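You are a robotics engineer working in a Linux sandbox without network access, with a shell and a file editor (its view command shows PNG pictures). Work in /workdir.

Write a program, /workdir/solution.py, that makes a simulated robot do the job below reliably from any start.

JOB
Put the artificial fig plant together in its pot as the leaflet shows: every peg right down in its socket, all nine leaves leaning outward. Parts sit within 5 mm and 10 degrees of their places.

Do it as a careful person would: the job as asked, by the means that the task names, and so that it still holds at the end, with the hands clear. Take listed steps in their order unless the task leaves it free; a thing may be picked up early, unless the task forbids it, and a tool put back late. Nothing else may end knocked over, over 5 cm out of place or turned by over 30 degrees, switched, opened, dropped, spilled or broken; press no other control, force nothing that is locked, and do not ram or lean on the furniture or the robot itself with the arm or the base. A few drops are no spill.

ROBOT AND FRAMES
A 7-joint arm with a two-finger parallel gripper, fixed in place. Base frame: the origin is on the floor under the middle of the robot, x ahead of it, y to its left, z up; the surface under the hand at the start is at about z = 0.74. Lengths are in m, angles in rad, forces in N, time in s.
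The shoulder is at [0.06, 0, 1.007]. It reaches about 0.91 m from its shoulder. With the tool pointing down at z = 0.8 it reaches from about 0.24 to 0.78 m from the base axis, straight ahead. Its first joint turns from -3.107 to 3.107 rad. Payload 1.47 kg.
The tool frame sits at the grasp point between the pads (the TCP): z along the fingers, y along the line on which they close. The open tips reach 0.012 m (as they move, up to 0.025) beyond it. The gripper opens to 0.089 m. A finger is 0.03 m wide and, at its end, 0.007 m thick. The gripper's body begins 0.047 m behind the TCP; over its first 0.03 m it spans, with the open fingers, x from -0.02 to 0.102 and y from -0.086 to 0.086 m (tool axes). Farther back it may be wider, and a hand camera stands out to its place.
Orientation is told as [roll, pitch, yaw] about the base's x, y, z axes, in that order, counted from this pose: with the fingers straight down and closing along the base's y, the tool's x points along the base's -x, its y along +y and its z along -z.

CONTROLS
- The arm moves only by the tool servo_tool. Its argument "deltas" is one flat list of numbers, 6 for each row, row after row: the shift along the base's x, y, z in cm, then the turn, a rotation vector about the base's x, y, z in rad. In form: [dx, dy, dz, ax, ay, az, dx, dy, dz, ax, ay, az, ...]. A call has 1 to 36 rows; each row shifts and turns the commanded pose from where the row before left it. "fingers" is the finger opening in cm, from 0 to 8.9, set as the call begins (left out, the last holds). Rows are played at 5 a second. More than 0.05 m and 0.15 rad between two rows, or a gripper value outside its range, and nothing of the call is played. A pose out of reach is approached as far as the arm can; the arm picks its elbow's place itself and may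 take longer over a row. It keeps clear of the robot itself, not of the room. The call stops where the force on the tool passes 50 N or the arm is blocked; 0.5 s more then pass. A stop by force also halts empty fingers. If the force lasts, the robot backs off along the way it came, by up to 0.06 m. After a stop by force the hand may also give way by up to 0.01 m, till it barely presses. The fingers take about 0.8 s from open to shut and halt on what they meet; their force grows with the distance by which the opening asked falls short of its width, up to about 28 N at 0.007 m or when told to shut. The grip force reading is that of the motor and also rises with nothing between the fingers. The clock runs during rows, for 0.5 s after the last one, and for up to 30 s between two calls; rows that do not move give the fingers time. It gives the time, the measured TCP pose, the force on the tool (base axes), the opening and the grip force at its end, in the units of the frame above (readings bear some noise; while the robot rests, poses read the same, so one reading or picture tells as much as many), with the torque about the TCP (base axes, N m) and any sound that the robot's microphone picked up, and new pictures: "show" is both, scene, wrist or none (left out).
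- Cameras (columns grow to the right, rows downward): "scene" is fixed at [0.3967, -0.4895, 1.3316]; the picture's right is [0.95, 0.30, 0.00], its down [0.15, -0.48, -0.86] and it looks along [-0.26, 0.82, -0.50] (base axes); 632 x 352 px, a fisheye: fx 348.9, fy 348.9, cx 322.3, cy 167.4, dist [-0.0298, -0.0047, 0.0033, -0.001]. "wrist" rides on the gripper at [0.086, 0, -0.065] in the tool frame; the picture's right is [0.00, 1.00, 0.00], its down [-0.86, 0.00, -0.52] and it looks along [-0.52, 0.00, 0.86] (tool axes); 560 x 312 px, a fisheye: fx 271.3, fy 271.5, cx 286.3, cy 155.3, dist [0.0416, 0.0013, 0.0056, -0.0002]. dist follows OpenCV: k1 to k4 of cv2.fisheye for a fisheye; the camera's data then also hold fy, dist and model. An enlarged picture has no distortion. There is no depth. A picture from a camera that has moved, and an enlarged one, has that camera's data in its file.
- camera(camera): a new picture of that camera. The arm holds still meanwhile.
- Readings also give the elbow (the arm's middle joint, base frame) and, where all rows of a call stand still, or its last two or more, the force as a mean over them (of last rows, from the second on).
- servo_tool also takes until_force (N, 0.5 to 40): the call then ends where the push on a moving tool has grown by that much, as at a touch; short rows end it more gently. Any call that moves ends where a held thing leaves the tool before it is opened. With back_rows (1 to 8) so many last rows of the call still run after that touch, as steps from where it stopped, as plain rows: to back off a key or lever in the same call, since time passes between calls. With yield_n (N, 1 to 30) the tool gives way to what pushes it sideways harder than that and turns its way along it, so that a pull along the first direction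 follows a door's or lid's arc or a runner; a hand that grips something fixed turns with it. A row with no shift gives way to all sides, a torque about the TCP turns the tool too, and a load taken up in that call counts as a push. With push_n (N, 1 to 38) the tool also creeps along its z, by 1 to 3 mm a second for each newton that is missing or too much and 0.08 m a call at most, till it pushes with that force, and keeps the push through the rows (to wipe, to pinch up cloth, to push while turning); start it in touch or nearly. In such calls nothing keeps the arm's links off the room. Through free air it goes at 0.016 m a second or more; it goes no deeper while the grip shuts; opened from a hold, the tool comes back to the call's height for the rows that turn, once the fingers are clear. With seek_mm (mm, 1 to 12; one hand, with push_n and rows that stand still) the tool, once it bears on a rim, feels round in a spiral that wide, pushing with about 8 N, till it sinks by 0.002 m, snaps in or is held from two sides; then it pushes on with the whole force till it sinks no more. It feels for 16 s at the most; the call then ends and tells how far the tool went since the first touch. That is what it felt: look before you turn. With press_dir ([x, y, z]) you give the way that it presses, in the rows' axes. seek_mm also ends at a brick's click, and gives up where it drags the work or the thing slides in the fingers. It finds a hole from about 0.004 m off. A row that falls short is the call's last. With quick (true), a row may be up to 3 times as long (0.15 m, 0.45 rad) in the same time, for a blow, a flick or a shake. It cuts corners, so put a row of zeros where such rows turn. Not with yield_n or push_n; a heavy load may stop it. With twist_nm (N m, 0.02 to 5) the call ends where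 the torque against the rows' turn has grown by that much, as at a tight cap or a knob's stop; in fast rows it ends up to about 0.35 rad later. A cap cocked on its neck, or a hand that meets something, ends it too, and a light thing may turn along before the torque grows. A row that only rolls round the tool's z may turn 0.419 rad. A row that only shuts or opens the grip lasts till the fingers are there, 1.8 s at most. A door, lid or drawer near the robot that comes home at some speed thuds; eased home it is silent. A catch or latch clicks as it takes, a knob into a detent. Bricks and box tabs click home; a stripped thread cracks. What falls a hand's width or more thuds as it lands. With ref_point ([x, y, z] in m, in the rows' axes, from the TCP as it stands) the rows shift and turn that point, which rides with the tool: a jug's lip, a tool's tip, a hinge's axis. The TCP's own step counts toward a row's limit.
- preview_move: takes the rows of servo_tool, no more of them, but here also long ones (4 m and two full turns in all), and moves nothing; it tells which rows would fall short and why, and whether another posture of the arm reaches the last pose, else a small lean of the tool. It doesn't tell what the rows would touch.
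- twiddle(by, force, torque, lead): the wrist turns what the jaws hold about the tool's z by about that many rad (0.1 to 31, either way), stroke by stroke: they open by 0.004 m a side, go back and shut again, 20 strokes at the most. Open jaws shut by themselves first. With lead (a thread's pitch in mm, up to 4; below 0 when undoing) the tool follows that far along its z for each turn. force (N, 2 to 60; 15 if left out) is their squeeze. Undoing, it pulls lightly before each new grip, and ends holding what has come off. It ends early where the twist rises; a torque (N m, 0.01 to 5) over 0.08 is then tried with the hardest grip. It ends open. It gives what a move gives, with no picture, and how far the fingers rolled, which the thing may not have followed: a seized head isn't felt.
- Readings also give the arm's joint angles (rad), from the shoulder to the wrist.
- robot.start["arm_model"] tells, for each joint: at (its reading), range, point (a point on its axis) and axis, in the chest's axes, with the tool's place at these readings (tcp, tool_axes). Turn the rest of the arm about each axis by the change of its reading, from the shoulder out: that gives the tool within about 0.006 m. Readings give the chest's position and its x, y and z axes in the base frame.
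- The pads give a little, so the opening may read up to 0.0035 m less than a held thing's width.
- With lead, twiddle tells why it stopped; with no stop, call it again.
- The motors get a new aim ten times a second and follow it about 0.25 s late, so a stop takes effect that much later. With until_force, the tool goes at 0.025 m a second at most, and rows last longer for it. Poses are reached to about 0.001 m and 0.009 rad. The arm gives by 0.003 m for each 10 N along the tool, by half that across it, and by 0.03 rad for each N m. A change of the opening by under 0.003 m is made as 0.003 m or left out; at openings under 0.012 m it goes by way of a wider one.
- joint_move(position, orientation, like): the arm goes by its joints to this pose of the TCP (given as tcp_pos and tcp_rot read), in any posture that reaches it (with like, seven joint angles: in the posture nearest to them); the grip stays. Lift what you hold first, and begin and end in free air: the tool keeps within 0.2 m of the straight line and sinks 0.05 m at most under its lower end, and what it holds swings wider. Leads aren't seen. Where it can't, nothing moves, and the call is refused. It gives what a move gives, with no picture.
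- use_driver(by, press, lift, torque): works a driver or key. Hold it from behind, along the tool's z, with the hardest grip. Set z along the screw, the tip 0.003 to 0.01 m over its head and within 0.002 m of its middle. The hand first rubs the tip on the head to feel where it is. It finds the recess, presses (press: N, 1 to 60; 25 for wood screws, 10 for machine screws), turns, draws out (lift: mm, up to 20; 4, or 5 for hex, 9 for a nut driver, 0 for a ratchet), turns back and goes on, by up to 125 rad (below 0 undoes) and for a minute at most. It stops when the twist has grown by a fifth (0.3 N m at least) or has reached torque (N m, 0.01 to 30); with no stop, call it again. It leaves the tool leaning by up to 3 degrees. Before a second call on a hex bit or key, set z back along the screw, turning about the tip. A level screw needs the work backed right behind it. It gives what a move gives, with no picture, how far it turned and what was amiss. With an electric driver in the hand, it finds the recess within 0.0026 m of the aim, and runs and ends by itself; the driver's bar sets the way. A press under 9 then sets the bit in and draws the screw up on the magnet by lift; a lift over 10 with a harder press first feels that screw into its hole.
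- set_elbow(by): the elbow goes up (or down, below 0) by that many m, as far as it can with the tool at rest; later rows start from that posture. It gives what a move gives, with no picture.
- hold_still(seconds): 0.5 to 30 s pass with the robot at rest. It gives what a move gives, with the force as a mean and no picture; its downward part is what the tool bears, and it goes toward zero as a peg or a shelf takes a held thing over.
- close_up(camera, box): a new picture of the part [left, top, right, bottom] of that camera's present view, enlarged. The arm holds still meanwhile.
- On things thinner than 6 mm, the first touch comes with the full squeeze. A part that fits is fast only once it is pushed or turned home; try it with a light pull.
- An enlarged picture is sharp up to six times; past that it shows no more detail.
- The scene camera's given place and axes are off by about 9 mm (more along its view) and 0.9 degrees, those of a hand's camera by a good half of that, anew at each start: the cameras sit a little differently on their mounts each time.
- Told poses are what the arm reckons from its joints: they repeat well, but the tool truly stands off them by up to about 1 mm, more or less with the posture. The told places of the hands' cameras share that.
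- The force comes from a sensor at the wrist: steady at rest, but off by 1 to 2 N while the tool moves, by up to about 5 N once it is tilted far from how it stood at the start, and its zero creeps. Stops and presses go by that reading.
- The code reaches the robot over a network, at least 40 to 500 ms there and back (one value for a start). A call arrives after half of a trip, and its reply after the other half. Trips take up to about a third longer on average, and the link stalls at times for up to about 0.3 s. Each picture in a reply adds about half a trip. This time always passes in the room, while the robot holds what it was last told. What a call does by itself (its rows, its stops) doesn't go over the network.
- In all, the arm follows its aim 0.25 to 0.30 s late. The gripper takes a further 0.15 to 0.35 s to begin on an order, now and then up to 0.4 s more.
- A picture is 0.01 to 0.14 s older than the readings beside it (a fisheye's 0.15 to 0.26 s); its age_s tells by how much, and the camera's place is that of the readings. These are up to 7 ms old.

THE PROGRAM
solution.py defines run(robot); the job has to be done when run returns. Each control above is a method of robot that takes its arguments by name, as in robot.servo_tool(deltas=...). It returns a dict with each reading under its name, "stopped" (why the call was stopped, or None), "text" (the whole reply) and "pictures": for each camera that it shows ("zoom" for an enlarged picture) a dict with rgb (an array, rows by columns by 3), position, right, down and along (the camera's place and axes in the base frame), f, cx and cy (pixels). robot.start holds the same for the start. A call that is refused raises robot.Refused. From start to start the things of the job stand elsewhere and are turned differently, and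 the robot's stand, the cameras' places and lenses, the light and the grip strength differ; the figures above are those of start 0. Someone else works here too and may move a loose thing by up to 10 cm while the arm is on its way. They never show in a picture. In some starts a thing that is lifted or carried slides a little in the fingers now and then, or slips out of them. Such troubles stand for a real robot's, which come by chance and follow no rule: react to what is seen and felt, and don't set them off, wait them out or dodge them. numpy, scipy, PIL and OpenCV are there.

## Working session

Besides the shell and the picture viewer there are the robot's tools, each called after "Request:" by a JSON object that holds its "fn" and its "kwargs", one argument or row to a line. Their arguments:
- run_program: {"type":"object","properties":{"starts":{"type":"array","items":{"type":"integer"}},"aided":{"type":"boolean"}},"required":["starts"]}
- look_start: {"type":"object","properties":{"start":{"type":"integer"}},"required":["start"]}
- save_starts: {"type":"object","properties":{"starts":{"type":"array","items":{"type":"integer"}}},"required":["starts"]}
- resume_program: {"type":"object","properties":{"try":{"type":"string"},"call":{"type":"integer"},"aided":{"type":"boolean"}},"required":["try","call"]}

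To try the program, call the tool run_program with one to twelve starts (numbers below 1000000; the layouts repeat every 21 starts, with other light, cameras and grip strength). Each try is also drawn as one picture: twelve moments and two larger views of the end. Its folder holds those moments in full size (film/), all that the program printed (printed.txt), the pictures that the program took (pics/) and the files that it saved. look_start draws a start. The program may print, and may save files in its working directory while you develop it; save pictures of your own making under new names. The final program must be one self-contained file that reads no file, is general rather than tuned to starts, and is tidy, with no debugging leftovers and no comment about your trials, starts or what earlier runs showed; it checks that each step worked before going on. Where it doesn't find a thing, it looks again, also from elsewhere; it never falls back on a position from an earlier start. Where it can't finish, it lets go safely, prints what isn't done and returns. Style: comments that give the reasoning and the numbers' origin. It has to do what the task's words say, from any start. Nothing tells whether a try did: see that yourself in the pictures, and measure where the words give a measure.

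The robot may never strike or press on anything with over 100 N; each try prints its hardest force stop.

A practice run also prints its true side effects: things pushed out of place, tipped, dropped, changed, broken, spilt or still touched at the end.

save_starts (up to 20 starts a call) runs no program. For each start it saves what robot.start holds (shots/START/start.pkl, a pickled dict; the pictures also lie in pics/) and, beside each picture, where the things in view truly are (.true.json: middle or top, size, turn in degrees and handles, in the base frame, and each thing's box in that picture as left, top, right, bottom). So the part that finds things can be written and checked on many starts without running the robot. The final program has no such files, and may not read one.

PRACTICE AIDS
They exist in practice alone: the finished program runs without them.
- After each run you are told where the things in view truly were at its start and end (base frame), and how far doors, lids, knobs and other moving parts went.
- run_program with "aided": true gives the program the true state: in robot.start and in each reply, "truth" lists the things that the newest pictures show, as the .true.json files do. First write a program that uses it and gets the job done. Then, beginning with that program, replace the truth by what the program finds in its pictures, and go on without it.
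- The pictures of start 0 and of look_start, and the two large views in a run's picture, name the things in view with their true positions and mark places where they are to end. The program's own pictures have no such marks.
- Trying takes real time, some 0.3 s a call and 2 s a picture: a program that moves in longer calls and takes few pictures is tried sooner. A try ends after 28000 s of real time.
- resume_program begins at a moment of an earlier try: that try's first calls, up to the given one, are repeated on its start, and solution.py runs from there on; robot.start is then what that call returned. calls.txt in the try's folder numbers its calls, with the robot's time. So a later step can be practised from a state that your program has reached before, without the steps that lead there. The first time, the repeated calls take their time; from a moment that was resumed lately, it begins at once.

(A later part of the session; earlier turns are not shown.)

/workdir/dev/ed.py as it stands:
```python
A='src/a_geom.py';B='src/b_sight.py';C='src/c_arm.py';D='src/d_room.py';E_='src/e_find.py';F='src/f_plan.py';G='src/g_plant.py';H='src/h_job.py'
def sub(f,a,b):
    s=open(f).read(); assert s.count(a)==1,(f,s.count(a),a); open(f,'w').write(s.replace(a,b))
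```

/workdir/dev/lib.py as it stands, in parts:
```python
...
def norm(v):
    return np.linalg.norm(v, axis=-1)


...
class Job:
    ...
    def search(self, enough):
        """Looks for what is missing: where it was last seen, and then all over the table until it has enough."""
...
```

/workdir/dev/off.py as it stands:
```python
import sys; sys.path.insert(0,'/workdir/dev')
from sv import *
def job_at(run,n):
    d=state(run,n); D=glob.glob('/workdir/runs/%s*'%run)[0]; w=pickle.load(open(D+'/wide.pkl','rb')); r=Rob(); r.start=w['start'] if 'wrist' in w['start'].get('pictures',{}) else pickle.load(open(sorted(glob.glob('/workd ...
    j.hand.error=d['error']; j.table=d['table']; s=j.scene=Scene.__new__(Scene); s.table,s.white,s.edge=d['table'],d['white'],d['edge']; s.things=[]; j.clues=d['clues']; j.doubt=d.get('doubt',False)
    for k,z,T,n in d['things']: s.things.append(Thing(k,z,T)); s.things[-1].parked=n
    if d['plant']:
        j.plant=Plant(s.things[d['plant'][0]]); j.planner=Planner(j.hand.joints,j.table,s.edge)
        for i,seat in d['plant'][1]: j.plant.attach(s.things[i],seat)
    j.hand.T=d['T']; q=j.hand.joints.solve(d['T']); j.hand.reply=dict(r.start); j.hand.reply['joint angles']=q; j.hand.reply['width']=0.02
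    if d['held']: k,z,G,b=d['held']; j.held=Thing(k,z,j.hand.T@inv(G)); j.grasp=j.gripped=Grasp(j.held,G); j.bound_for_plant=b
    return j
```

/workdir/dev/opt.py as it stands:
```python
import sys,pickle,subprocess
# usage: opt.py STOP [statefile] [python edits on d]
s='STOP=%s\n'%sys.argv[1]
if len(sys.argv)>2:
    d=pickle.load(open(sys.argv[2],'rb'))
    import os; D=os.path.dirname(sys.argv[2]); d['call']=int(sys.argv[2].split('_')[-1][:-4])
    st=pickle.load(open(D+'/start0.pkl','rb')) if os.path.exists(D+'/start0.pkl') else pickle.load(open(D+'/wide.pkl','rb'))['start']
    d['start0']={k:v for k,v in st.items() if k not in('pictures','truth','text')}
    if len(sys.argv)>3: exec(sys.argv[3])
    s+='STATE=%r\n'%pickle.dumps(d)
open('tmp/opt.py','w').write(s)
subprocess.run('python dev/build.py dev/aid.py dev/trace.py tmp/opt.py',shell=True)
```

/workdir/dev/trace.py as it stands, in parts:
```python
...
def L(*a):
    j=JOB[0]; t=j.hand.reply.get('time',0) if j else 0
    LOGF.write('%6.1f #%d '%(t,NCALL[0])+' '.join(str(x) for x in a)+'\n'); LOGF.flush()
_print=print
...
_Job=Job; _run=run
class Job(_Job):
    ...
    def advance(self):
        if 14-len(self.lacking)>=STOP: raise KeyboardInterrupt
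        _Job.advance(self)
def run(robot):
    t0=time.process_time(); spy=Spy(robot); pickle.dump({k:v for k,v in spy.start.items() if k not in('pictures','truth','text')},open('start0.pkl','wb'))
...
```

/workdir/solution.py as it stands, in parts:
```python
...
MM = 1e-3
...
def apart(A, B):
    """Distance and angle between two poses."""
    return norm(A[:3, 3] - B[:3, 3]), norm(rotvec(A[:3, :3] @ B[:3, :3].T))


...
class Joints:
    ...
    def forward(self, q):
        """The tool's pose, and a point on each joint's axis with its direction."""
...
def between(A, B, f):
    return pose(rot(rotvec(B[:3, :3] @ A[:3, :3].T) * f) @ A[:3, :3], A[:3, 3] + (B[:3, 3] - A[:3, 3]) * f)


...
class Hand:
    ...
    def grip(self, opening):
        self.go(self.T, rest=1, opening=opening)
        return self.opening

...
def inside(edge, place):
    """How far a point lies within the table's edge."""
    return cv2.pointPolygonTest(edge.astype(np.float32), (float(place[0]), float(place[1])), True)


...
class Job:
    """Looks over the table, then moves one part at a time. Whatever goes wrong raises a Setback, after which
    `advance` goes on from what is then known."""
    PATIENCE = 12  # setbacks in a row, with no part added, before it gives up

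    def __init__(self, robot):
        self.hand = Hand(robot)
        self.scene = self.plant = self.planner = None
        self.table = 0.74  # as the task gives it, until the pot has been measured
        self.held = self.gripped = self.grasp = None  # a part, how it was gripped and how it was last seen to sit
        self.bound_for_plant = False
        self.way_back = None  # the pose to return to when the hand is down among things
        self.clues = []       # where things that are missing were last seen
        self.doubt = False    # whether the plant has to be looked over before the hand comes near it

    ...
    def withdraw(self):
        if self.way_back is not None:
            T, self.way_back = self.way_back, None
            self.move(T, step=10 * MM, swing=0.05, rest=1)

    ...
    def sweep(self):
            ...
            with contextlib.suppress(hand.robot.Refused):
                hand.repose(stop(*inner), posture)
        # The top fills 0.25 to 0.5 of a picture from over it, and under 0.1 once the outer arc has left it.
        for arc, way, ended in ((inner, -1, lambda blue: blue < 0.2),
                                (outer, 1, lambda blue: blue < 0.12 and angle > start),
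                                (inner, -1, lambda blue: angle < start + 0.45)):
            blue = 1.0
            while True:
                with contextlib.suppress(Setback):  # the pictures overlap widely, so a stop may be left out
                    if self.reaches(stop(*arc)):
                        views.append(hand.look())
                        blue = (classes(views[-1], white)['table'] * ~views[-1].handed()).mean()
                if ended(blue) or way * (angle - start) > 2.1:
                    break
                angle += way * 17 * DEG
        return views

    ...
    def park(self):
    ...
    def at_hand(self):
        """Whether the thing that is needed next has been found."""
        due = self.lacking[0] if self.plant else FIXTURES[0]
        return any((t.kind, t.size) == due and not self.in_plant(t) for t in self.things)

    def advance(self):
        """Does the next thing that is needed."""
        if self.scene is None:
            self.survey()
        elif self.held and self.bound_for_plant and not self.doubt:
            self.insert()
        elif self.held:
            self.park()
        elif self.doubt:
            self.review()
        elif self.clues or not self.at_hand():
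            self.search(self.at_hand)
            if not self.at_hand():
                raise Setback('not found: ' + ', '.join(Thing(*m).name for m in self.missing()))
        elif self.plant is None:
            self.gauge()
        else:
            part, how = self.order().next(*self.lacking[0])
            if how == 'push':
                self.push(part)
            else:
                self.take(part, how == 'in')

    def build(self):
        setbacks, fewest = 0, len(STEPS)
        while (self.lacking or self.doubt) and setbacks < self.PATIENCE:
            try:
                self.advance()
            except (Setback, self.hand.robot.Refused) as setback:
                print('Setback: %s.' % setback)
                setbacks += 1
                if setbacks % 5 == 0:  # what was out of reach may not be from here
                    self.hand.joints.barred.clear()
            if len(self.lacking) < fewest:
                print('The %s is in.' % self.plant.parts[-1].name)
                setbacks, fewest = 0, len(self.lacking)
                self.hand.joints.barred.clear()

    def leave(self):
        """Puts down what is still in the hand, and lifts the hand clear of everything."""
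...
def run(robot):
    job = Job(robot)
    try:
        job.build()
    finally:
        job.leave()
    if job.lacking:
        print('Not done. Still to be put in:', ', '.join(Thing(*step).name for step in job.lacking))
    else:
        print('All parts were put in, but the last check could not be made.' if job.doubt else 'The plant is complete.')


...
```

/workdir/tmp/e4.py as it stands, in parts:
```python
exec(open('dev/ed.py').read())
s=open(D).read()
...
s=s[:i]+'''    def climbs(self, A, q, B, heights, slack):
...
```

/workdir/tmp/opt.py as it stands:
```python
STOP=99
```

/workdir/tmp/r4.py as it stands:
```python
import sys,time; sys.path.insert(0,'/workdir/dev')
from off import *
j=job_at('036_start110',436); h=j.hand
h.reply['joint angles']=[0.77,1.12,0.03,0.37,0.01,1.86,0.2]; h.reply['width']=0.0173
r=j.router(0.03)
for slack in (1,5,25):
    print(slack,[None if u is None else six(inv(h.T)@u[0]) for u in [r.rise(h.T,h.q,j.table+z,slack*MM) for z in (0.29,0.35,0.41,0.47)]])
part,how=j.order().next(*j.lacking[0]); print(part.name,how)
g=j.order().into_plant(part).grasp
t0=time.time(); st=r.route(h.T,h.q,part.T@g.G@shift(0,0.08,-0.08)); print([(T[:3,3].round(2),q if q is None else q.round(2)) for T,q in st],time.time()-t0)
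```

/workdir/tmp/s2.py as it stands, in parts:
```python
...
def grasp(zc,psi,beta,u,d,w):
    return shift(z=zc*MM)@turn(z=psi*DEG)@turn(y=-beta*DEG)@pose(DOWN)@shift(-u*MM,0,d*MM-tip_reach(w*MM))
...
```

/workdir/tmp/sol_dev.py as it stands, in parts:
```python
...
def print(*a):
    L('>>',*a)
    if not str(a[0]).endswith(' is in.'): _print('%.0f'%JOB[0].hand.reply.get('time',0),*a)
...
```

```bash
cd /workdir; sed -i 's/six(inv(h.T)@u\[0\])/((u[0]-h.T)[:3,3].round(2).tolist(),round(apart(u[0],h.T)[1],2))/' tmp/r4.py; python tmp/r4.py
```

```text
1 [([-0.04, -0.04, 0.09], np.float64(0.0)), ([-0.09, -0.08, 0.15], np.float64(0.0)), ([-0.09, -0.08, 0.21], np.float64(0.0)), ([-0.15, -0.13, 0.27], np.float64(0.0))]
5 [([-0.04, -0.04, 0.09], np.float64(0.0)), ([-0.09, -0.08, 0.15], np.float64(0.0)), ([-0.09, -0.08, 0.21], np.float64(0.0)), ([-0.15, -0.13, 0.27], np.float64(0.0))]
25 [([-0.04, -0.04, 0.09], np.float64(0.0)), ([-0.09, -0.08, 0.15], np.float64(0.0)), ([-0.09, -0.08, 0.21], np.float64(0.0)), ([-0.15, -0.13, 0.27], np.float64(0.0))]
medium trunk in
[(array([0.47, 0.42, 1.03]), None), (array([0.29, 0.46, 1.06]), array([1.09, 0.2 , 0.02, 1.52, 0.01, 1.52, 0.3 ])), (array([0.12, 0.4 , 1.03]), array([ 1.41, -0.24,  0.  ,  2.11,  0.  ,  1.27,  0.4 ]))] 0.07979917526245117
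```

Request:
{"fn": "run_program", "kwargs": {
  "starts": [110,119,120,121,122,123,124,125],
  "aided": true
}}

```text
start 110: the program ran to its end; ended at 883 s after 652 calls; force stops 0; side effects: none; picture: runs/038_start110/film.png
truly, at the start (base frame, m): white plant pot middle [0.445, 0.411, 0.784], turned -30.0 degrees; gravel bed middle [0.305, 0.322, 0.748], turned 8.0 degrees; long trunk piece middle [-0.054, 0.586, 0.782], turned 112.0 degrees; large plastic leaf middle [0.347, 0.562, 0.744], turned 157.0 degrees; large plastic leaf middle [0.192, 0.75, 0.797], turned 45.0 degrees; large plastic leaf middle [0.129, 0.812, 0.797], turned 45.0 degrees; medium trunk piece middle [0.059, 0.438, 0.777], turned 97.0 degrees; medium plastic leaf middle [0.604, 0.337, 0.8], turned 42.0 degrees; medium plastic leaf middle [0.657, 0.277, 0.8], turned 42.0 degrees; medium plastic leaf middle [0.71, 0.218, 0.8], turned 42.0 degrees; short trunk piece middle [0.014, 0.73, 0.778], turned -27.0 degrees; small plastic leaf middle [0.443, 0.26, 0.747], turned -7.0 degrees; small plastic leaf middle [0.485, 0.115, 0.745], turned -20.0 degrees; small plastic leaf middle [0.629, 0.18, 0.749], turned -53.0 degrees; plastic bud middle [0.599, 0.097, 0.784], turned -48.0 degrees; stem holder middle [0.117, 0.675, 0.753], turned -45.0 degrees
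truly, at the end (base frame, m): white plant pot middle [0.445, 0.411, 0.784], turned -30.0 degrees; gravel bed middle [0.446, 0.411, 0.82], turned 38.0 degrees; long trunk piece middle [0.445, 0.419, 0.851], turned 90.0 degrees; large plastic leaf middle [0.367, 0.365, 0.909], turned -150.0 degrees; large plastic leaf middle [0.523, 0.366, 0.909], turned -30.0 degrees; large plastic leaf middle [0.445, 0.501, 0.909], turned 90.0 degrees; medium trunk piece middle [0.451, 0.415, 0.91], turned -150.0 degrees; medium plastic leaf middle [0.504, 0.446, 0.967], turned 30.0 degrees; medium plastic leaf middle [0.385, 0.445, 0.967], turned 150.0 degrees; medium plastic leaf middle [0.446, 0.341, 0.967], turned -90.0 degrees; short trunk piece middle [0.445, 0.417, 0.961], turned 90.0 degrees; small plastic leaf middle [0.445, 0.462, 1.011], turned 90.0 degrees; small plastic leaf middle [0.401, 0.385, 1.011], turned -150.0 degrees; small plastic leaf middle [0.489, 0.386, 1.011], turned -30.0 degrees; plastic bud middle [0.445, 0.411, 1.013], turned 146.0 degrees
883 The plant is complete.
lacking 0 cpu 60 MB 299 159

start 119: the program ran to its end; ended at 1042 s after 633 calls; force stops 0; side effects: none; picture: runs/038_start119/film.png
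truly, at the start (base frame, m): white plant pot middle [0.494, 0.076, 0.784], turned 160.0 degrees; gravel bed middle [0.356, 0.084, 0.748], turned -91.0 degrees; long trunk piece middle [0.636, 0.205, 0.782], turned -35.0 degrees; large plastic leaf middle [0.606, 0.347, 0.797], turned -12.0 degrees; large plastic leaf middle [0.624, 0.433, 0.797], turned -12.0 degrees; large plastic leaf middle [0.642, 0.519, 0.797], turned -12.0 degrees; medium trunk piece middle [0.349, 0.411, 0.777], turned -166.0 degrees; medium plastic leaf middle [0.602, -0.056, 0.744], turned 179.0 degrees; medium plastic leaf middle [0.655, -0.156, 0.744], turned 10.0 degrees; medium plastic leaf middle [0.61, -0.328, 0.744], turned 153.0 degrees; short trunk piece middle [0.44, 0.228, 0.774], turned -131.0 degrees; small plastic leaf middle [0.408, -0.071, 0.797], turned -20.0 degrees; small plastic leaf middle [0.386, -0.131, 0.797], turned -20.0 degrees; small plastic leaf middle [0.364, -0.191, 0.797], turned -20.0 degrees; plastic bud middle [0.317, -0.242, 0.784], turned -110.0 degrees; stem holder middle [0.418, -0.177, 0.753], turned -110.0 degrees
truly, at the end (base frame, m): white plant pot middle [0.494, 0.076, 0.784], turned 160.0 degrees; gravel bed middle [0.494, 0.075, 0.82], turned -103.0 degrees; long trunk piece middle [0.486, 0.079, 0.851], turned 160.0 degrees; large plastic leaf middle [0.563, 0.134, 0.909], turned 40.0 degrees; large plastic leaf middle [0.409, 0.106, 0.909], turned 160.0 degrees; large plastic leaf middle [0.51, -0.013, 0.909], turned -80.0 degrees; medium trunk piece middle [0.501, 0.073, 0.91], turned 160.0 degrees; medium plastic leaf middle [0.442, 0.031, 0.967], turned -140.0 degrees; medium plastic leaf middle [0.56, 0.052, 0.967], turned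 -20.0 degrees; medium plastic leaf middle [0.482, 0.144, 0.967], turned 100.0 degrees; short trunk piece middle [0.489, 0.078, 0.961], turned 161.0 degrees; small plastic leaf middle [0.504, 0.026, 1.011], turned -79.0 degrees; small plastic leaf middle [0.533, 0.109, 1.011], turned 41.0 degrees; small plastic leaf middle [0.446, 0.092, 1.011], turned 161.0 degrees; plastic bud middle [0.494, 0.076, 1.013], turned -122.0 degrees; stem holder middle [0.418, -0.177, 0.753], turned -110.0 degrees
1042 The plant is complete.
lacking 0 cpu 64 MB 267 156

start 120: the program ran to its end; ended at 1166 s after 813 calls; force stops 0; side effects: none; picture: runs/038_start120/film.png
truly, at the start (base frame, m): white plant pot middle [0.556, 0.36, 0.784], turned 117.0 degrees; gravel bed middle [0.427, 0.223, 0.748], turned -55.0 degrees; long trunk piece middle [0.267, 0.415, 0.787], turned 52.0 degrees; large plastic leaf middle [0.511, 0.556, 0.744], turned 123.0 degrees; large plastic leaf middle [0.288, 0.554, 0.797], turned 40.0 degrees; medium trunk piece middle [0.344, 0.321, 0.778], turned 15.0 degrees; medium plastic leaf middle [0.662, 0.262, 0.8], turned 53.0 degrees; medium plastic leaf middle [0.726, 0.213, 0.8], turned 53.0 degrees; medium plastic leaf middle [0.79, 0.165, 0.8], turned 53.0 degrees; short trunk piece middle [0.136, 0.563, 0.778], turned -59.0 degrees; small plastic leaf middle [0.517, 0.042, 0.744], turned -52.0 degrees; small plastic leaf middle [0.614, -0.079, 0.744], turned -76.0 degrees; small plastic leaf middle [0.656, 0.053, 0.759], turned -126.0 degrees; plastic bud middle [0.704, 0.025, 0.784], turned -37.0 degrees
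truly, at the end (base frame, m): white plant pot middle [0.556, 0.36, 0.784], turned 117.0 degrees; gravel bed middle [0.556, 0.36, 0.82], turned -115.0 degrees; long trunk piece middle [0.552, 0.368, 0.851], turned 117.0 degrees; large plastic leaf middle [0.646, 0.355, 0.909], turned -3.0 degrees; large plastic leaf middle [0.515, 0.441, 0.909], turned 117.0 degrees; large plastic leaf middle [0.506, 0.285, 0.909], turned -123.0 degrees; medium trunk piece middle [0.56, 0.366, 0.91], turned -123.0 degrees; medium plastic leaf middle [0.594, 0.418, 0.967], turned 57.0 degrees; medium plastic leaf middle [0.587, 0.298, 0.967], turned -63.0 degrees; medium plastic leaf middle [0.487, 0.364, 0.967], turned 177.0 degrees; short trunk piece middle [0.562, 0.36, 0.961], turned -3.0 degrees; small plastic leaf middle [0.533, 0.406, 1.011], turned 117.0 degrees; small plastic leaf middle [0.607, 0.358, 1.011], turned -3.0 degrees; small plastic leaf middle [0.528, 0.318, 1.011], turned -123.0 degrees; plastic bud middle [0.556, 0.36, 1.013], turned 96.0 degrees; stem holder middle [0.671, 0.141, 0.753], turned -37.0 degrees
300 Setback: no free way for the hand.
320 Setback: the medium leaf did not stay as it was put down.
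676 Setback: the medium leaf slipped out of the fingers.
998 Setback: the small leaf slipped out of the fingers.
1166 The plant is complete.
lacking 0 cpu 89 MB 300 161

start 121: the program ran to its end; ended at 948 s after 751 calls; force stops 0; side effects: none; picture: runs/038_start121/film.png
truly, at the start (base frame, m): white plant pot middle [0.571, 0.126, 0.784], turned -124.0 degrees; gravel bed middle [0.436, 0.048, 0.748], turned -89.0 degrees; long trunk piece middle [0.386, 0.215, 0.782], turned -160.0 degrees; large plastic leaf middle [0.635, 0.313, 0.797], turned 0.0 degrees; large plastic leaf middle [0.635, 0.401, 0.797], turned 0.0 degrees; large plastic leaf middle [0.608, 0.515, 0.744], turned -45.0 degrees; medium trunk piece middle [0.344, 0.475, 0.778], turned -116.0 degrees; medium plastic leaf middle [0.562, -0.093, 0.744], turned 162.0 degrees; medium plastic leaf middle [0.636, -0.269, 0.744], turned -11.0 degrees; medium plastic leaf middle [0.6, -0.359, 0.8], turned 10.0 degrees; short trunk piece middle [0.344, 0.337, 0.774], turned 115.0 degrees; small plastic leaf middle [0.465, -0.048, 0.744], turned 45.0 degrees; small plastic leaf middle [0.497, -0.283, 0.749], turned -86.0 degrees; small plastic leaf middle [0.367, -0.332, 0.754], turned -84.0 degrees; plastic bud middle [0.442, -0.403, 0.784], turned -80.0 degrees; stem holder middle [0.529, 0.401, 0.753], turned -90.0 degrees
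truly, at the end (base frame, m): white plant pot middle [0.571, 0.126, 0.784], turned -124.0 degrees; gravel bed middle [0.571, 0.127, 0.82], turned -138.0 degrees; long trunk piece middle [0.566, 0.119, 0.851], turned -124.0 degrees; large plastic leaf middle [0.532, 0.208, 0.909], turned 116.0 degrees; large plastic leaf middle [0.661, 0.121, 0.909], turned -4.0 degrees; large plastic leaf middle [0.521, 0.052, 0.909], turned -124.0 degrees; medium trunk piece middle [0.576, 0.133, 0.91], turned -124.0 degrees; medium plastic leaf middle [0.61, 0.185, 0.967], turned 56.0 degrees; medium plastic leaf middle [0.502, 0.132, 0.967], turned 176.0 degrees; medium plastic leaf middle [0.602, 0.065, 0.967], turned -64.0 degrees; short trunk piece middle [0.568, 0.122, 0.961], turned -123.0 degrees; small plastic leaf middle [0.549, 0.173, 1.011], turned 117.0 degrees; small plastic leaf middle [0.622, 0.125, 1.011], turned -3.0 degrees; small plastic leaf middle [0.544, 0.085, 1.011], turned -123.0 degrees; plastic bud middle [0.572, 0.128, 1.013], turned -123.0 degrees
350 Setback: no free way for the hand.
350 Setback: no free way for the hand.
560 Setback: the medium leaf slipped out of the fingers.
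948 The plant is complete.
lacking 0 cpu 84 MB 279 169

start 122: the program ran to its end; ended at 806 s after 626 calls; force stops 0; side effects: none; picture: runs/038_start122/film.png
truly, at the start (base frame, m): white plant pot middle [0.539, -0.149, 0.784], turned -68.0 degrees; gravel bed middle [0.366, -0.152, 0.748], turned -175.0 degrees; long trunk piece middle [0.36, 0.031, 0.782], turned -51.0 degrees; large plastic leaf middle [0.638, 0.039, 0.797], turned -2.0 degrees; large plastic leaf middle [0.675, 0.147, 0.747], turned -17.0 degrees; large plastic leaf middle [0.723, 0.35, 0.744], turned 70.0 degrees; medium trunk piece middle [0.513, 0.139, 0.782], turned -19.0 degrees; medium plastic leaf middle [0.556, -0.375, 0.753], turned -157.0 degrees; medium plastic leaf middle [0.56, -0.483, 0.754], turned 147.0 degrees; medium plastic leaf middle [0.561, -0.664, 0.744], turned -170.0 degrees; short trunk piece middle [0.334, 0.211, 0.774], turned -12.0 degrees; small plastic leaf middle [0.452, -0.307, 0.797], turned 2.0 degrees; small plastic leaf middle [0.328, -0.361, 0.744], turned 152.0 degrees; small plastic leaf middle [0.455, -0.435, 0.797], turned 2.0 degrees; plastic bud middle [0.43, -0.5, 0.784], turned -88.0 degrees; stem holder middle [0.535, 0.13, 0.753], turned -92.0 degrees
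truly, at the end (base frame, m): white plant pot middle [0.539, -0.149, 0.784], turned -68.0 degrees; gravel bed middle [0.538, -0.149, 0.82], turned 164.0 degrees; long trunk piece middle [0.544, -0.142, 0.851], turned 52.0 degrees; large plastic leaf middle [0.595, -0.079, 0.909], turned 52.0 degrees; large plastic leaf middle [0.449, -0.136, 0.909], turned 172.0 degrees; large plastic leaf middle [0.571, -0.233, 0.909], turned -68.0 degrees; medium trunk piece middle [0.536, -0.142, 0.91], turned -69.0 degrees; medium plastic leaf middle [0.513, -0.084, 0.967], turned 111.0 degrees; medium plastic leaf middle [0.495, -0.203, 0.967], turned -129.0 degrees; medium plastic leaf middle [0.607, -0.159, 0.967], turned -9.0 degrees; short trunk piece middle [0.543, -0.144, 0.961], turned 50.0 degrees; small plastic leaf middle [0.488, -0.14, 1.011], turned 170.0 degrees; small plastic leaf middle [0.571, -0.11, 1.011], turned 50.0 degrees; small plastic leaf middle [0.556, -0.196, 1.011], turned -70.0 degrees; plastic bud middle [0.539, -0.148, 1.013], turned -63.0 degrees; stem holder middle [0.535, 0.13, 0.753], turned -91.0 degrees
806 The plant is complete.
lacking 0 cpu 72 MB 307 171

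start 123: the program ran to its end; ended at 972 s after 643 calls; force stops 0; side effects: none; picture: runs/038_start123/film.png
truly, at the start (base frame, m): white plant pot middle [0.537, -0.059, 0.784], turned 93.0 degrees; gravel bed middle [0.347, -0.124, 0.748], turned -76.0 degrees; long trunk piece middle [0.365, 0.136, 0.782], turned 91.0 degrees; large plastic leaf middle [0.695, 0.103, 0.744], turned 114.0 degrees; large plastic leaf middle [0.581, 0.255, 0.797], turned 0.0 degrees; large plastic leaf middle [0.666, 0.418, 0.744], turned -80.0 degrees; medium trunk piece middle [0.398, 0.438, 0.777], turned -26.0 degrees; medium plastic leaf middle [0.548, -0.189, 0.744], turned -2.0 degrees; medium plastic leaf middle [0.529, -0.299, 0.747], turned -176.0 degrees; medium plastic leaf middle [0.482, -0.457, 0.8], turned 3.0 degrees; short trunk piece middle [0.325, 0.23, 0.774], turned 132.0 degrees; small plastic leaf middle [0.351, -0.247, 0.747], turned 113.0 degrees; small plastic leaf middle [0.341, -0.351, 0.797], turned 3.0 degrees; small plastic leaf middle [0.344, -0.415, 0.797], turned 3.0 degrees; plastic bud middle [0.32, -0.481, 0.784], turned -87.0 degrees; stem holder middle [0.389, -0.381, 0.753], turned -87.0 degrees
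truly, at the end (base frame, m): white plant pot middle [0.537, -0.059, 0.784], turned 93.0 degrees; gravel bed middle [0.537, -0.058, 0.82], turned -4.0 degrees; long trunk piece middle [0.536, -0.05, 0.851], turned 93.0 degrees; large plastic leaf middle [0.531, 0.031, 0.909], turned 93.0 degrees; large plastic leaf middle [0.461, -0.108, 0.909], turned -147.0 degrees; large plastic leaf middle [0.617, -0.099, 0.909], turned -27.0 degrees; medium trunk piece middle [0.543, -0.054, 0.91], turned -147.0 degrees; medium plastic leaf middle [0.475, -0.027, 0.967], turned 153.0 degrees; medium plastic leaf middle [0.595, -0.021, 0.967], turned 33.0 degrees; medium plastic leaf middle [0.541, -0.128, 0.967], turned -87.0 degrees; short trunk piece middle [0.537, -0.052, 0.961], turned 90.0 degrees; small plastic leaf middle [0.537, -0.008, 1.011], turned 90.0 degrees; small plastic leaf middle [0.581, -0.084, 1.011], turned -30.0 degrees; small plastic leaf middle [0.493, -0.084, 1.011], turned -150.0 degrees; plastic bud middle [0.537, -0.059, 1.013], turned 73.0 degrees
138 Setback: the gravel bed has moved.
972 The plant is complete.
lacking 0 cpu 52 MB 279 173

start 124: the program ran to its end; ended at 1056 s after 692 calls; force stops 0; side effects: none; picture: runs/038_start124/film.png
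truly, at the start (base frame, m): white plant pot middle [0.593, -0.11, 0.784], turned 170.0 degrees; gravel bed middle [0.407, -0.05, 0.748], turned -74.0 degrees; long trunk piece middle [0.452, 0.139, 0.787], turned -62.0 degrees; large plastic leaf middle [0.598, 0.132, 0.744], turned 36.0 degrees; large plastic leaf middle [0.598, 0.241, 0.797], turned -2.0 degrees; large plastic leaf middle [0.59, 0.364, 0.757], turned -140.0 degrees; medium trunk piece middle [0.44, 0.245, 0.782], turned 10.0 degrees; medium plastic leaf middle [0.632, -0.226, 0.744], turned 2.0 degrees; medium plastic leaf middle [0.598, -0.362, 0.744], turned 176.0 degrees; medium plastic leaf middle [0.646, -0.551, 0.744], turned -77.0 degrees; short trunk piece middle [0.421, 0.386, 0.774], turned -162.0 degrees; small plastic leaf middle [0.365, -0.25, 0.744], turned -133.0 degrees; small plastic leaf middle [0.397, -0.418, 0.797], turned 10.0 degrees; small plastic leaf middle [0.409, -0.481, 0.797], turned 10.0 degrees; plastic bud middle [0.394, -0.548, 0.784], turned -80.0 degrees; stem holder middle [0.449, -0.441, 0.753], turned -80.0 degrees
truly, at the end (base frame, m): white plant pot middle [0.593, -0.11, 0.784], turned 170.0 degrees; gravel bed middle [0.594, -0.11, 0.82], turned -107.0 degrees; long trunk piece middle [0.596, -0.118, 0.851], turned -70.0 degrees; large plastic leaf middle [0.623, -0.195, 0.909], turned -70.0 degrees; large plastic leaf middle [0.505, -0.094, 0.909], turned 170.0 degrees; large plastic leaf middle [0.651, -0.041, 0.909], turned 50.0 degrees; medium trunk piece middle [0.6, -0.111, 0.91], turned 170.0 degrees; medium plastic leaf middle [0.569, -0.045, 0.967], turned 110.0 degrees; medium plastic leaf middle [0.548, -0.163, 0.967], turned -130.0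 degrees; medium plastic leaf middle [0.661, -0.121, 0.967], turned -10.0 degrees; short trunk piece middle [0.587, -0.108, 0.961], turned 170.0 degrees; small plastic leaf middle [0.626, -0.071, 1.011], turned 50.0 degrees; small plastic leaf middle [0.611, -0.157, 1.011], turned -70.0 degrees; small plastic leaf middle [0.543, -0.1, 1.011], turned 170.0 degrees; plastic bud middle [0.593, -0.11, 1.013], turned 147.0 degrees; leaflet middle [0.812, -0.223, 0.873], turned -101.0 degrees
294 Setback: no free way for the hand.
1056 The plant is complete.
lacking 0 cpu 79 MB 267 173

start 125: the program ran to its end; ended at 868 s after 676 calls; force stops 0; side effects: none; picture: runs/038_start125/film.png
truly, at the start (base frame, m): white plant pot middle [0.463, 0.03, 0.784], turned 95.0 degrees; gravel bed middle [0.336, 0.01, 0.748], turned 83.0 degrees; long trunk piece middle [0.513, -0.094, 0.782], turned -96.0 degrees; large plastic leaf middle [0.615, 0.034, 0.744], turned -63.0 degrees; large plastic leaf middle [0.65, 0.187, 0.744], turned 159.0 degrees; large plastic leaf middle [0.467, 0.458, 0.744], turned 1.0 degrees; medium trunk piece middle [0.296, 0.266, 0.778], turned -178.0 degrees; medium plastic leaf middle [0.587, -0.227, 0.744], turned -119.0 degrees; medium plastic leaf middle [0.509, -0.353, 0.8], turned 0.0 degrees; medium plastic leaf middle [0.604, -0.494, 0.744], turned -73.0 degrees; short trunk piece middle [0.28, 0.129, 0.774], turned 39.0 degrees; small plastic leaf middle [0.402, -0.192, 0.747], turned 123.0 degrees; small plastic leaf middle [0.373, -0.322, 0.797], turned 0.0 degrees; small plastic leaf middle [0.417, -0.438, 0.747], turned -93.0 degrees; plastic bud middle [0.347, -0.45, 0.784], turned -90.0 degrees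; stem holder middle [0.425, 0.255, 0.753], turned -90.0 degrees
truly, at the end (base frame, m): white plant pot middle [0.463, 0.03, 0.784], turned 95.0 degrees; gravel bed middle [0.464, 0.03, 0.82], turned 105.0 degrees; long trunk piece middle [0.463, 0.039, 0.851], turned 96.0 degrees; large plastic leaf middle [0.455, 0.12, 0.909], turned 96.0 degrees; large plastic leaf middle [0.39, -0.022, 0.909], turned -144.0 degrees; large plastic leaf middle [0.546, -0.007, 0.909], turned -24.0 degrees; medium trunk piece middle [0.465, 0.023, 0.91], turned 96.0 degrees; medium plastic leaf middle [0.52, 0.071, 0.967], turned 36.0 degrees; medium plastic leaf middle [0.401, 0.059, 0.967], turned 156.0 degrees; medium plastic leaf middle [0.472, -0.038, 0.967], turned -84.0 degrees; short trunk piece middle [0.459, 0.027, 0.961], turned -144.0 degrees; small plastic leaf middle [0.423, 0.0, 1.011], turned -144.0 degrees; small plastic leaf middle [0.458, 0.081, 1.011], turned 96.0 degrees; small plastic leaf middle [0.51, 0.01, 1.011], turned -24.0 degrees; plastic bud middle [0.464, 0.03, 1.013], turned 45.0 degrees; stem holder middle [0.425, 0.255, 0.753], turned -90.0 degrees
868 The plant is complete.
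lacking 0 cpu 55 MB 273 172
```

```bash
cd /workdir; cp -r src src_bak_038; cat > dev/audit.py <<'E'
import glob,re,sys,numpy as np
for f in sorted(g for p in sys.argv[1:] for g in glob.glob('/workdir/runs/%s*/log.txt'%p)):
    out=[]; phase=''; part=''; F0=np.zeros(3); seen=set(); held=None; lows=0; pend=[]
    for l in open(f):
        l=l.replace('np.float64','')
        n=re.search(r'#(\d+)',l); n=n and n[1]
        m=re.search(r'#\d+ ([A-Z_]{4,}) ?(\w+ \w+)?',l)
        if m:
            phase=m[1]
            if phase in('TAKE','PUSH'): part=m[2].split(' [')[0] if m[2] else ''; 
            if phase=='LOWER':
                lows+=1
                if lows>1: out.append('#%s lower%d %s'%(n,lows,part))
            if phase=='INSERT': lows=0
        if 'REFUSED' in l: out.append('#%s %s refused %s'%(n,phase,re.search(r"'position': (\[.*?\])",l) and np.round(eval(re.search(r"'position': (\[.*?\])",l)[1]),2)))
        if 'PREVIEW' in l: out.append('#%s %s preview %s'%(n,phase,l[l.index('PREVIEW')+24:][:70]))
        m=re.search(r' (servo|joint) \d+ (\{.*?\}) p (\[.*?\]) F (\[.*?\]) w (\S+) (.*?) q ',l)
        if m:
            Fo=np.array(eval(m[4]))
            if np.linalg.norm(Fo-F0)>4.5 and phase not in('LOWER',): out.append('#%s %s F %s'%(n,phase,Fo))
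            if m[6].strip() and not('until_force' in m[2] and phase in('LOWER','PARK')): out.append('#%s %s %s'%(n,phase,m[6][:70]))
            F0=0.5*F0+0.5*np.clip(Fo,-4,4)
        m=re.search(r'truth (.*) (\[.*\]) (\d+)',l)
        if m and phase not in('SURVEY','GAUGE',''):
            name=m[1].replace('plastic ','').replace(' piece','').replace('white plant ','').replace('stem ','')
            if not name.startswith(part[:8].strip()) and not (name.split()[0]==part.split()[0] and name.split()[-1]==part.split()[-1]) and eval(m[2])[2]<0.84: out.append('#%s %s(%s) moved %s %s %s'%(n,phase,part,name,m[2].replace(' ',''),m[3]))
    print(f[14:-8],*['\n    '+o for o in out[:16]])
E
python dev/audit.py 038 036_start11[5-8] 036_start106 036_start111
```

```text
036_start106
036_start111
036_start115
036_start116
036_start117
036_start118 
    #50 SURVEY refused [-0.26  0.48  1.04] 
    #51 SURVEY refused [-0.39  0.36  1.04] 
    #51 SURVEY refused [-0.39  0.36  1.04] 
    #51 SURVEY refused [-0.43  0.29  1.04] 
    #73 SURVEY refused [-0.14  0.33  1.  ] 
    #73 SURVEY refused [-0.09  0.35  1.  ] 
    #74 SURVEY refused [-0.14  0.33  1.  ]
038_start110 
    #60 SURVEY refused [-0.33  0.28  1.01] 
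    #60 SURVEY refused [-0.29  0.33  1.01] 
    #60 SURVEY refused [-0.23  0.38  1.01] 
    #60 SURVEY refused [-0.17  0.42  1.01]
038_start119
038_start120 
    #44 SURVEY refused [-0.2   0.4   1.02] 
    #44 SURVEY refused [-0.14  0.43  1.02] 
    #216 PARK refused [0.86 0.03 0.89] 
    #371 lower2 large leaf 
    #377 lower3 large leaf 
    #473 PINCH stopped in row 7: the held thing left the tool; the commande  
    #696 PINCH stopped in row 8: the held thing left the tool; the commande 
038_start121 
    #136 lower2 gravel bed 
    #293 PARK refused [0.65 0.47 0.89] 
    #293 PARK refused [0.71 0.35 0.82] 
    #444 PINCH stopped in row 6: the held thing left the tool; the commande 
038_start122
038_start123 
    #490 TAKE refused [ 0.26 -0.24  0.89] 
    #490 TAKE refused [ 0.27 -0.2   0.87]
038_start124 
    #204 PARK refused [ 0.42 -0.65  0.96]
038_start125
```

```bash
cd /workdir; cat > tmp/e5.py <<'E'
exec(open('dev/ed.py').read())
sub(H,"""            except (Setback, self.hand.robot.Refused) as setback:
                print('Setback: %s.' % setback)
                setbacks += 1
""","""            except Exception as setback:  # also a refused call, or a fit that had nothing to work on
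                print('Setback: %s.' % setback)
                setbacks += 1
""")
sub(H,"""        while (self.lacking or self.doubt) and setbacks < self.PATIENCE:
""","""        while (self.lacking or self.doubt) and setbacks < self.PATIENCE and self.vain < self.SEARCHES:
""")
sub(H,"""    PATIENCE = 12  # setbacks in a row, with no part added, before it gives up
""","""    PATIENCE = 16  # setbacks in a row, with no part added, before it gives up
    SEARCHES = 3   # the same for searches of the whole table that find nothing
""")
sub(H,"""        self.doubt = False    # whether""","""        self.vain = 0         # searches in a row that did not find what is needed next
        self.doubt = False    # whether""")
sub(H,"""            self.search(self.at_hand)
            if not self.at_hand():
""","""            self.search(self.at_hand)
            self.vain = 0 if self.at_hand() else self.vain + 1
            if self.vain:
""")
sub(H,"""        with contextlib.suppress(Setback):
            if self.held:
                self.park()
        with contextlib.suppress(Setback):
            self.withdraw()""","""        with contextlib.suppress(Exception):
            if self.held:
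                self.park()
        with contextlib.suppress(Exception):
            self.withdraw()""")
sub(H,"""    try:
        job.build()
    finally:
        job.leave()
""","""    job.build()
    job.leave()
""")
sub('dev/trace.py',"""        _Job.advance(self)
""","""        try: _Job.advance(self)
        except (Setback,self.hand.robot.Refused): raise
        except Exception: L(traceback.format_exc()); _print(traceback.format_exc()[-900:]); raise
""")
E
python tmp/e5.py; cat > dev/inject.py <<'E'
# ---- development only: the fingers let go in mid-carry, to exercise the recovery
RND=np.random.default_rng(int(time.time()*1e3)%2**31+os.getpid()); DROPS=[0]; LEFT=[None]; CHANCE=0.33; MOST=5
_pinch=Job.pinch; _move=Job.move; _search=Job.search
def pinch(self,part,grasp):
    LEFT[0]=RND.uniform(0.03,0.5) if DROPS[0]<MOST and part.kind!='gravel' and RND.random()<CHANCE else None
    return _pinch(self,part,grasp)
def move(self,T,posture=None,**how):
    if self.held and LEFT[0] is not None and 'until_force' not in how:
        h=self.hand; d=apart(h.T,T)[0]
        if d>LEFT[0]:
            f=LEFT[0]/d; LEFT[0]=None; DROPS[0]+=1
            if posture is None: _move(self,between(h.T,T,f))
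            else:
                q=h.q+(posture-h.q)*f; _move(self,h.joints.forward(q)[0],q)
            pot=self.plant.pot.T[:2,3]; m=self.held.middle
            print('DROP %s at %s h %.2f inland %.2f axis %.2f'%(self.held.name,m[:2].round(2).tolist(),m[2]-self.table,inside(self.scene.edge,m),norm(m[:2]-pot)))
            h.grip(self.grasp.width+12*MM); h.grip(0)
            return _move(self,h.T,rest=1)
        LEFT[0]-=d
    return _move(self,T,posture,**how)
Job.pinch=pinch; Job.move=move; Job.SEARCHES=1
E
sed -i "s#dev/aid.py dev/trace.py tmp/opt.py'#dev/aid.py dev/trace.py tmp/opt.py '+os.environ.get('EXTRA','')#; s/^import sys,pickle,subprocess/import sys,pickle,subprocess,os/" dev/opt.py; tail -1 dev/opt.py; EXTRA=dev/inject.py python dev/opt.py 99; tail -5 solution.py; python -c "import ast;ast.parse(open('solution.py').read())"
```

```text
subprocess.run('python dev/build.py dev/aid.py dev/trace.py tmp/opt.py '+os.environ.get('EXTRA',''),shell=True)
            h.grip(self.grasp.width+12*MM); h.grip(0)
            return _move(self,h.T,rest=1)
        LEFT[0]-=d
    return _move(self,T,posture,**how)
Job.pinch=pinch; Job.move=move; Job.SEARCHES=1
```

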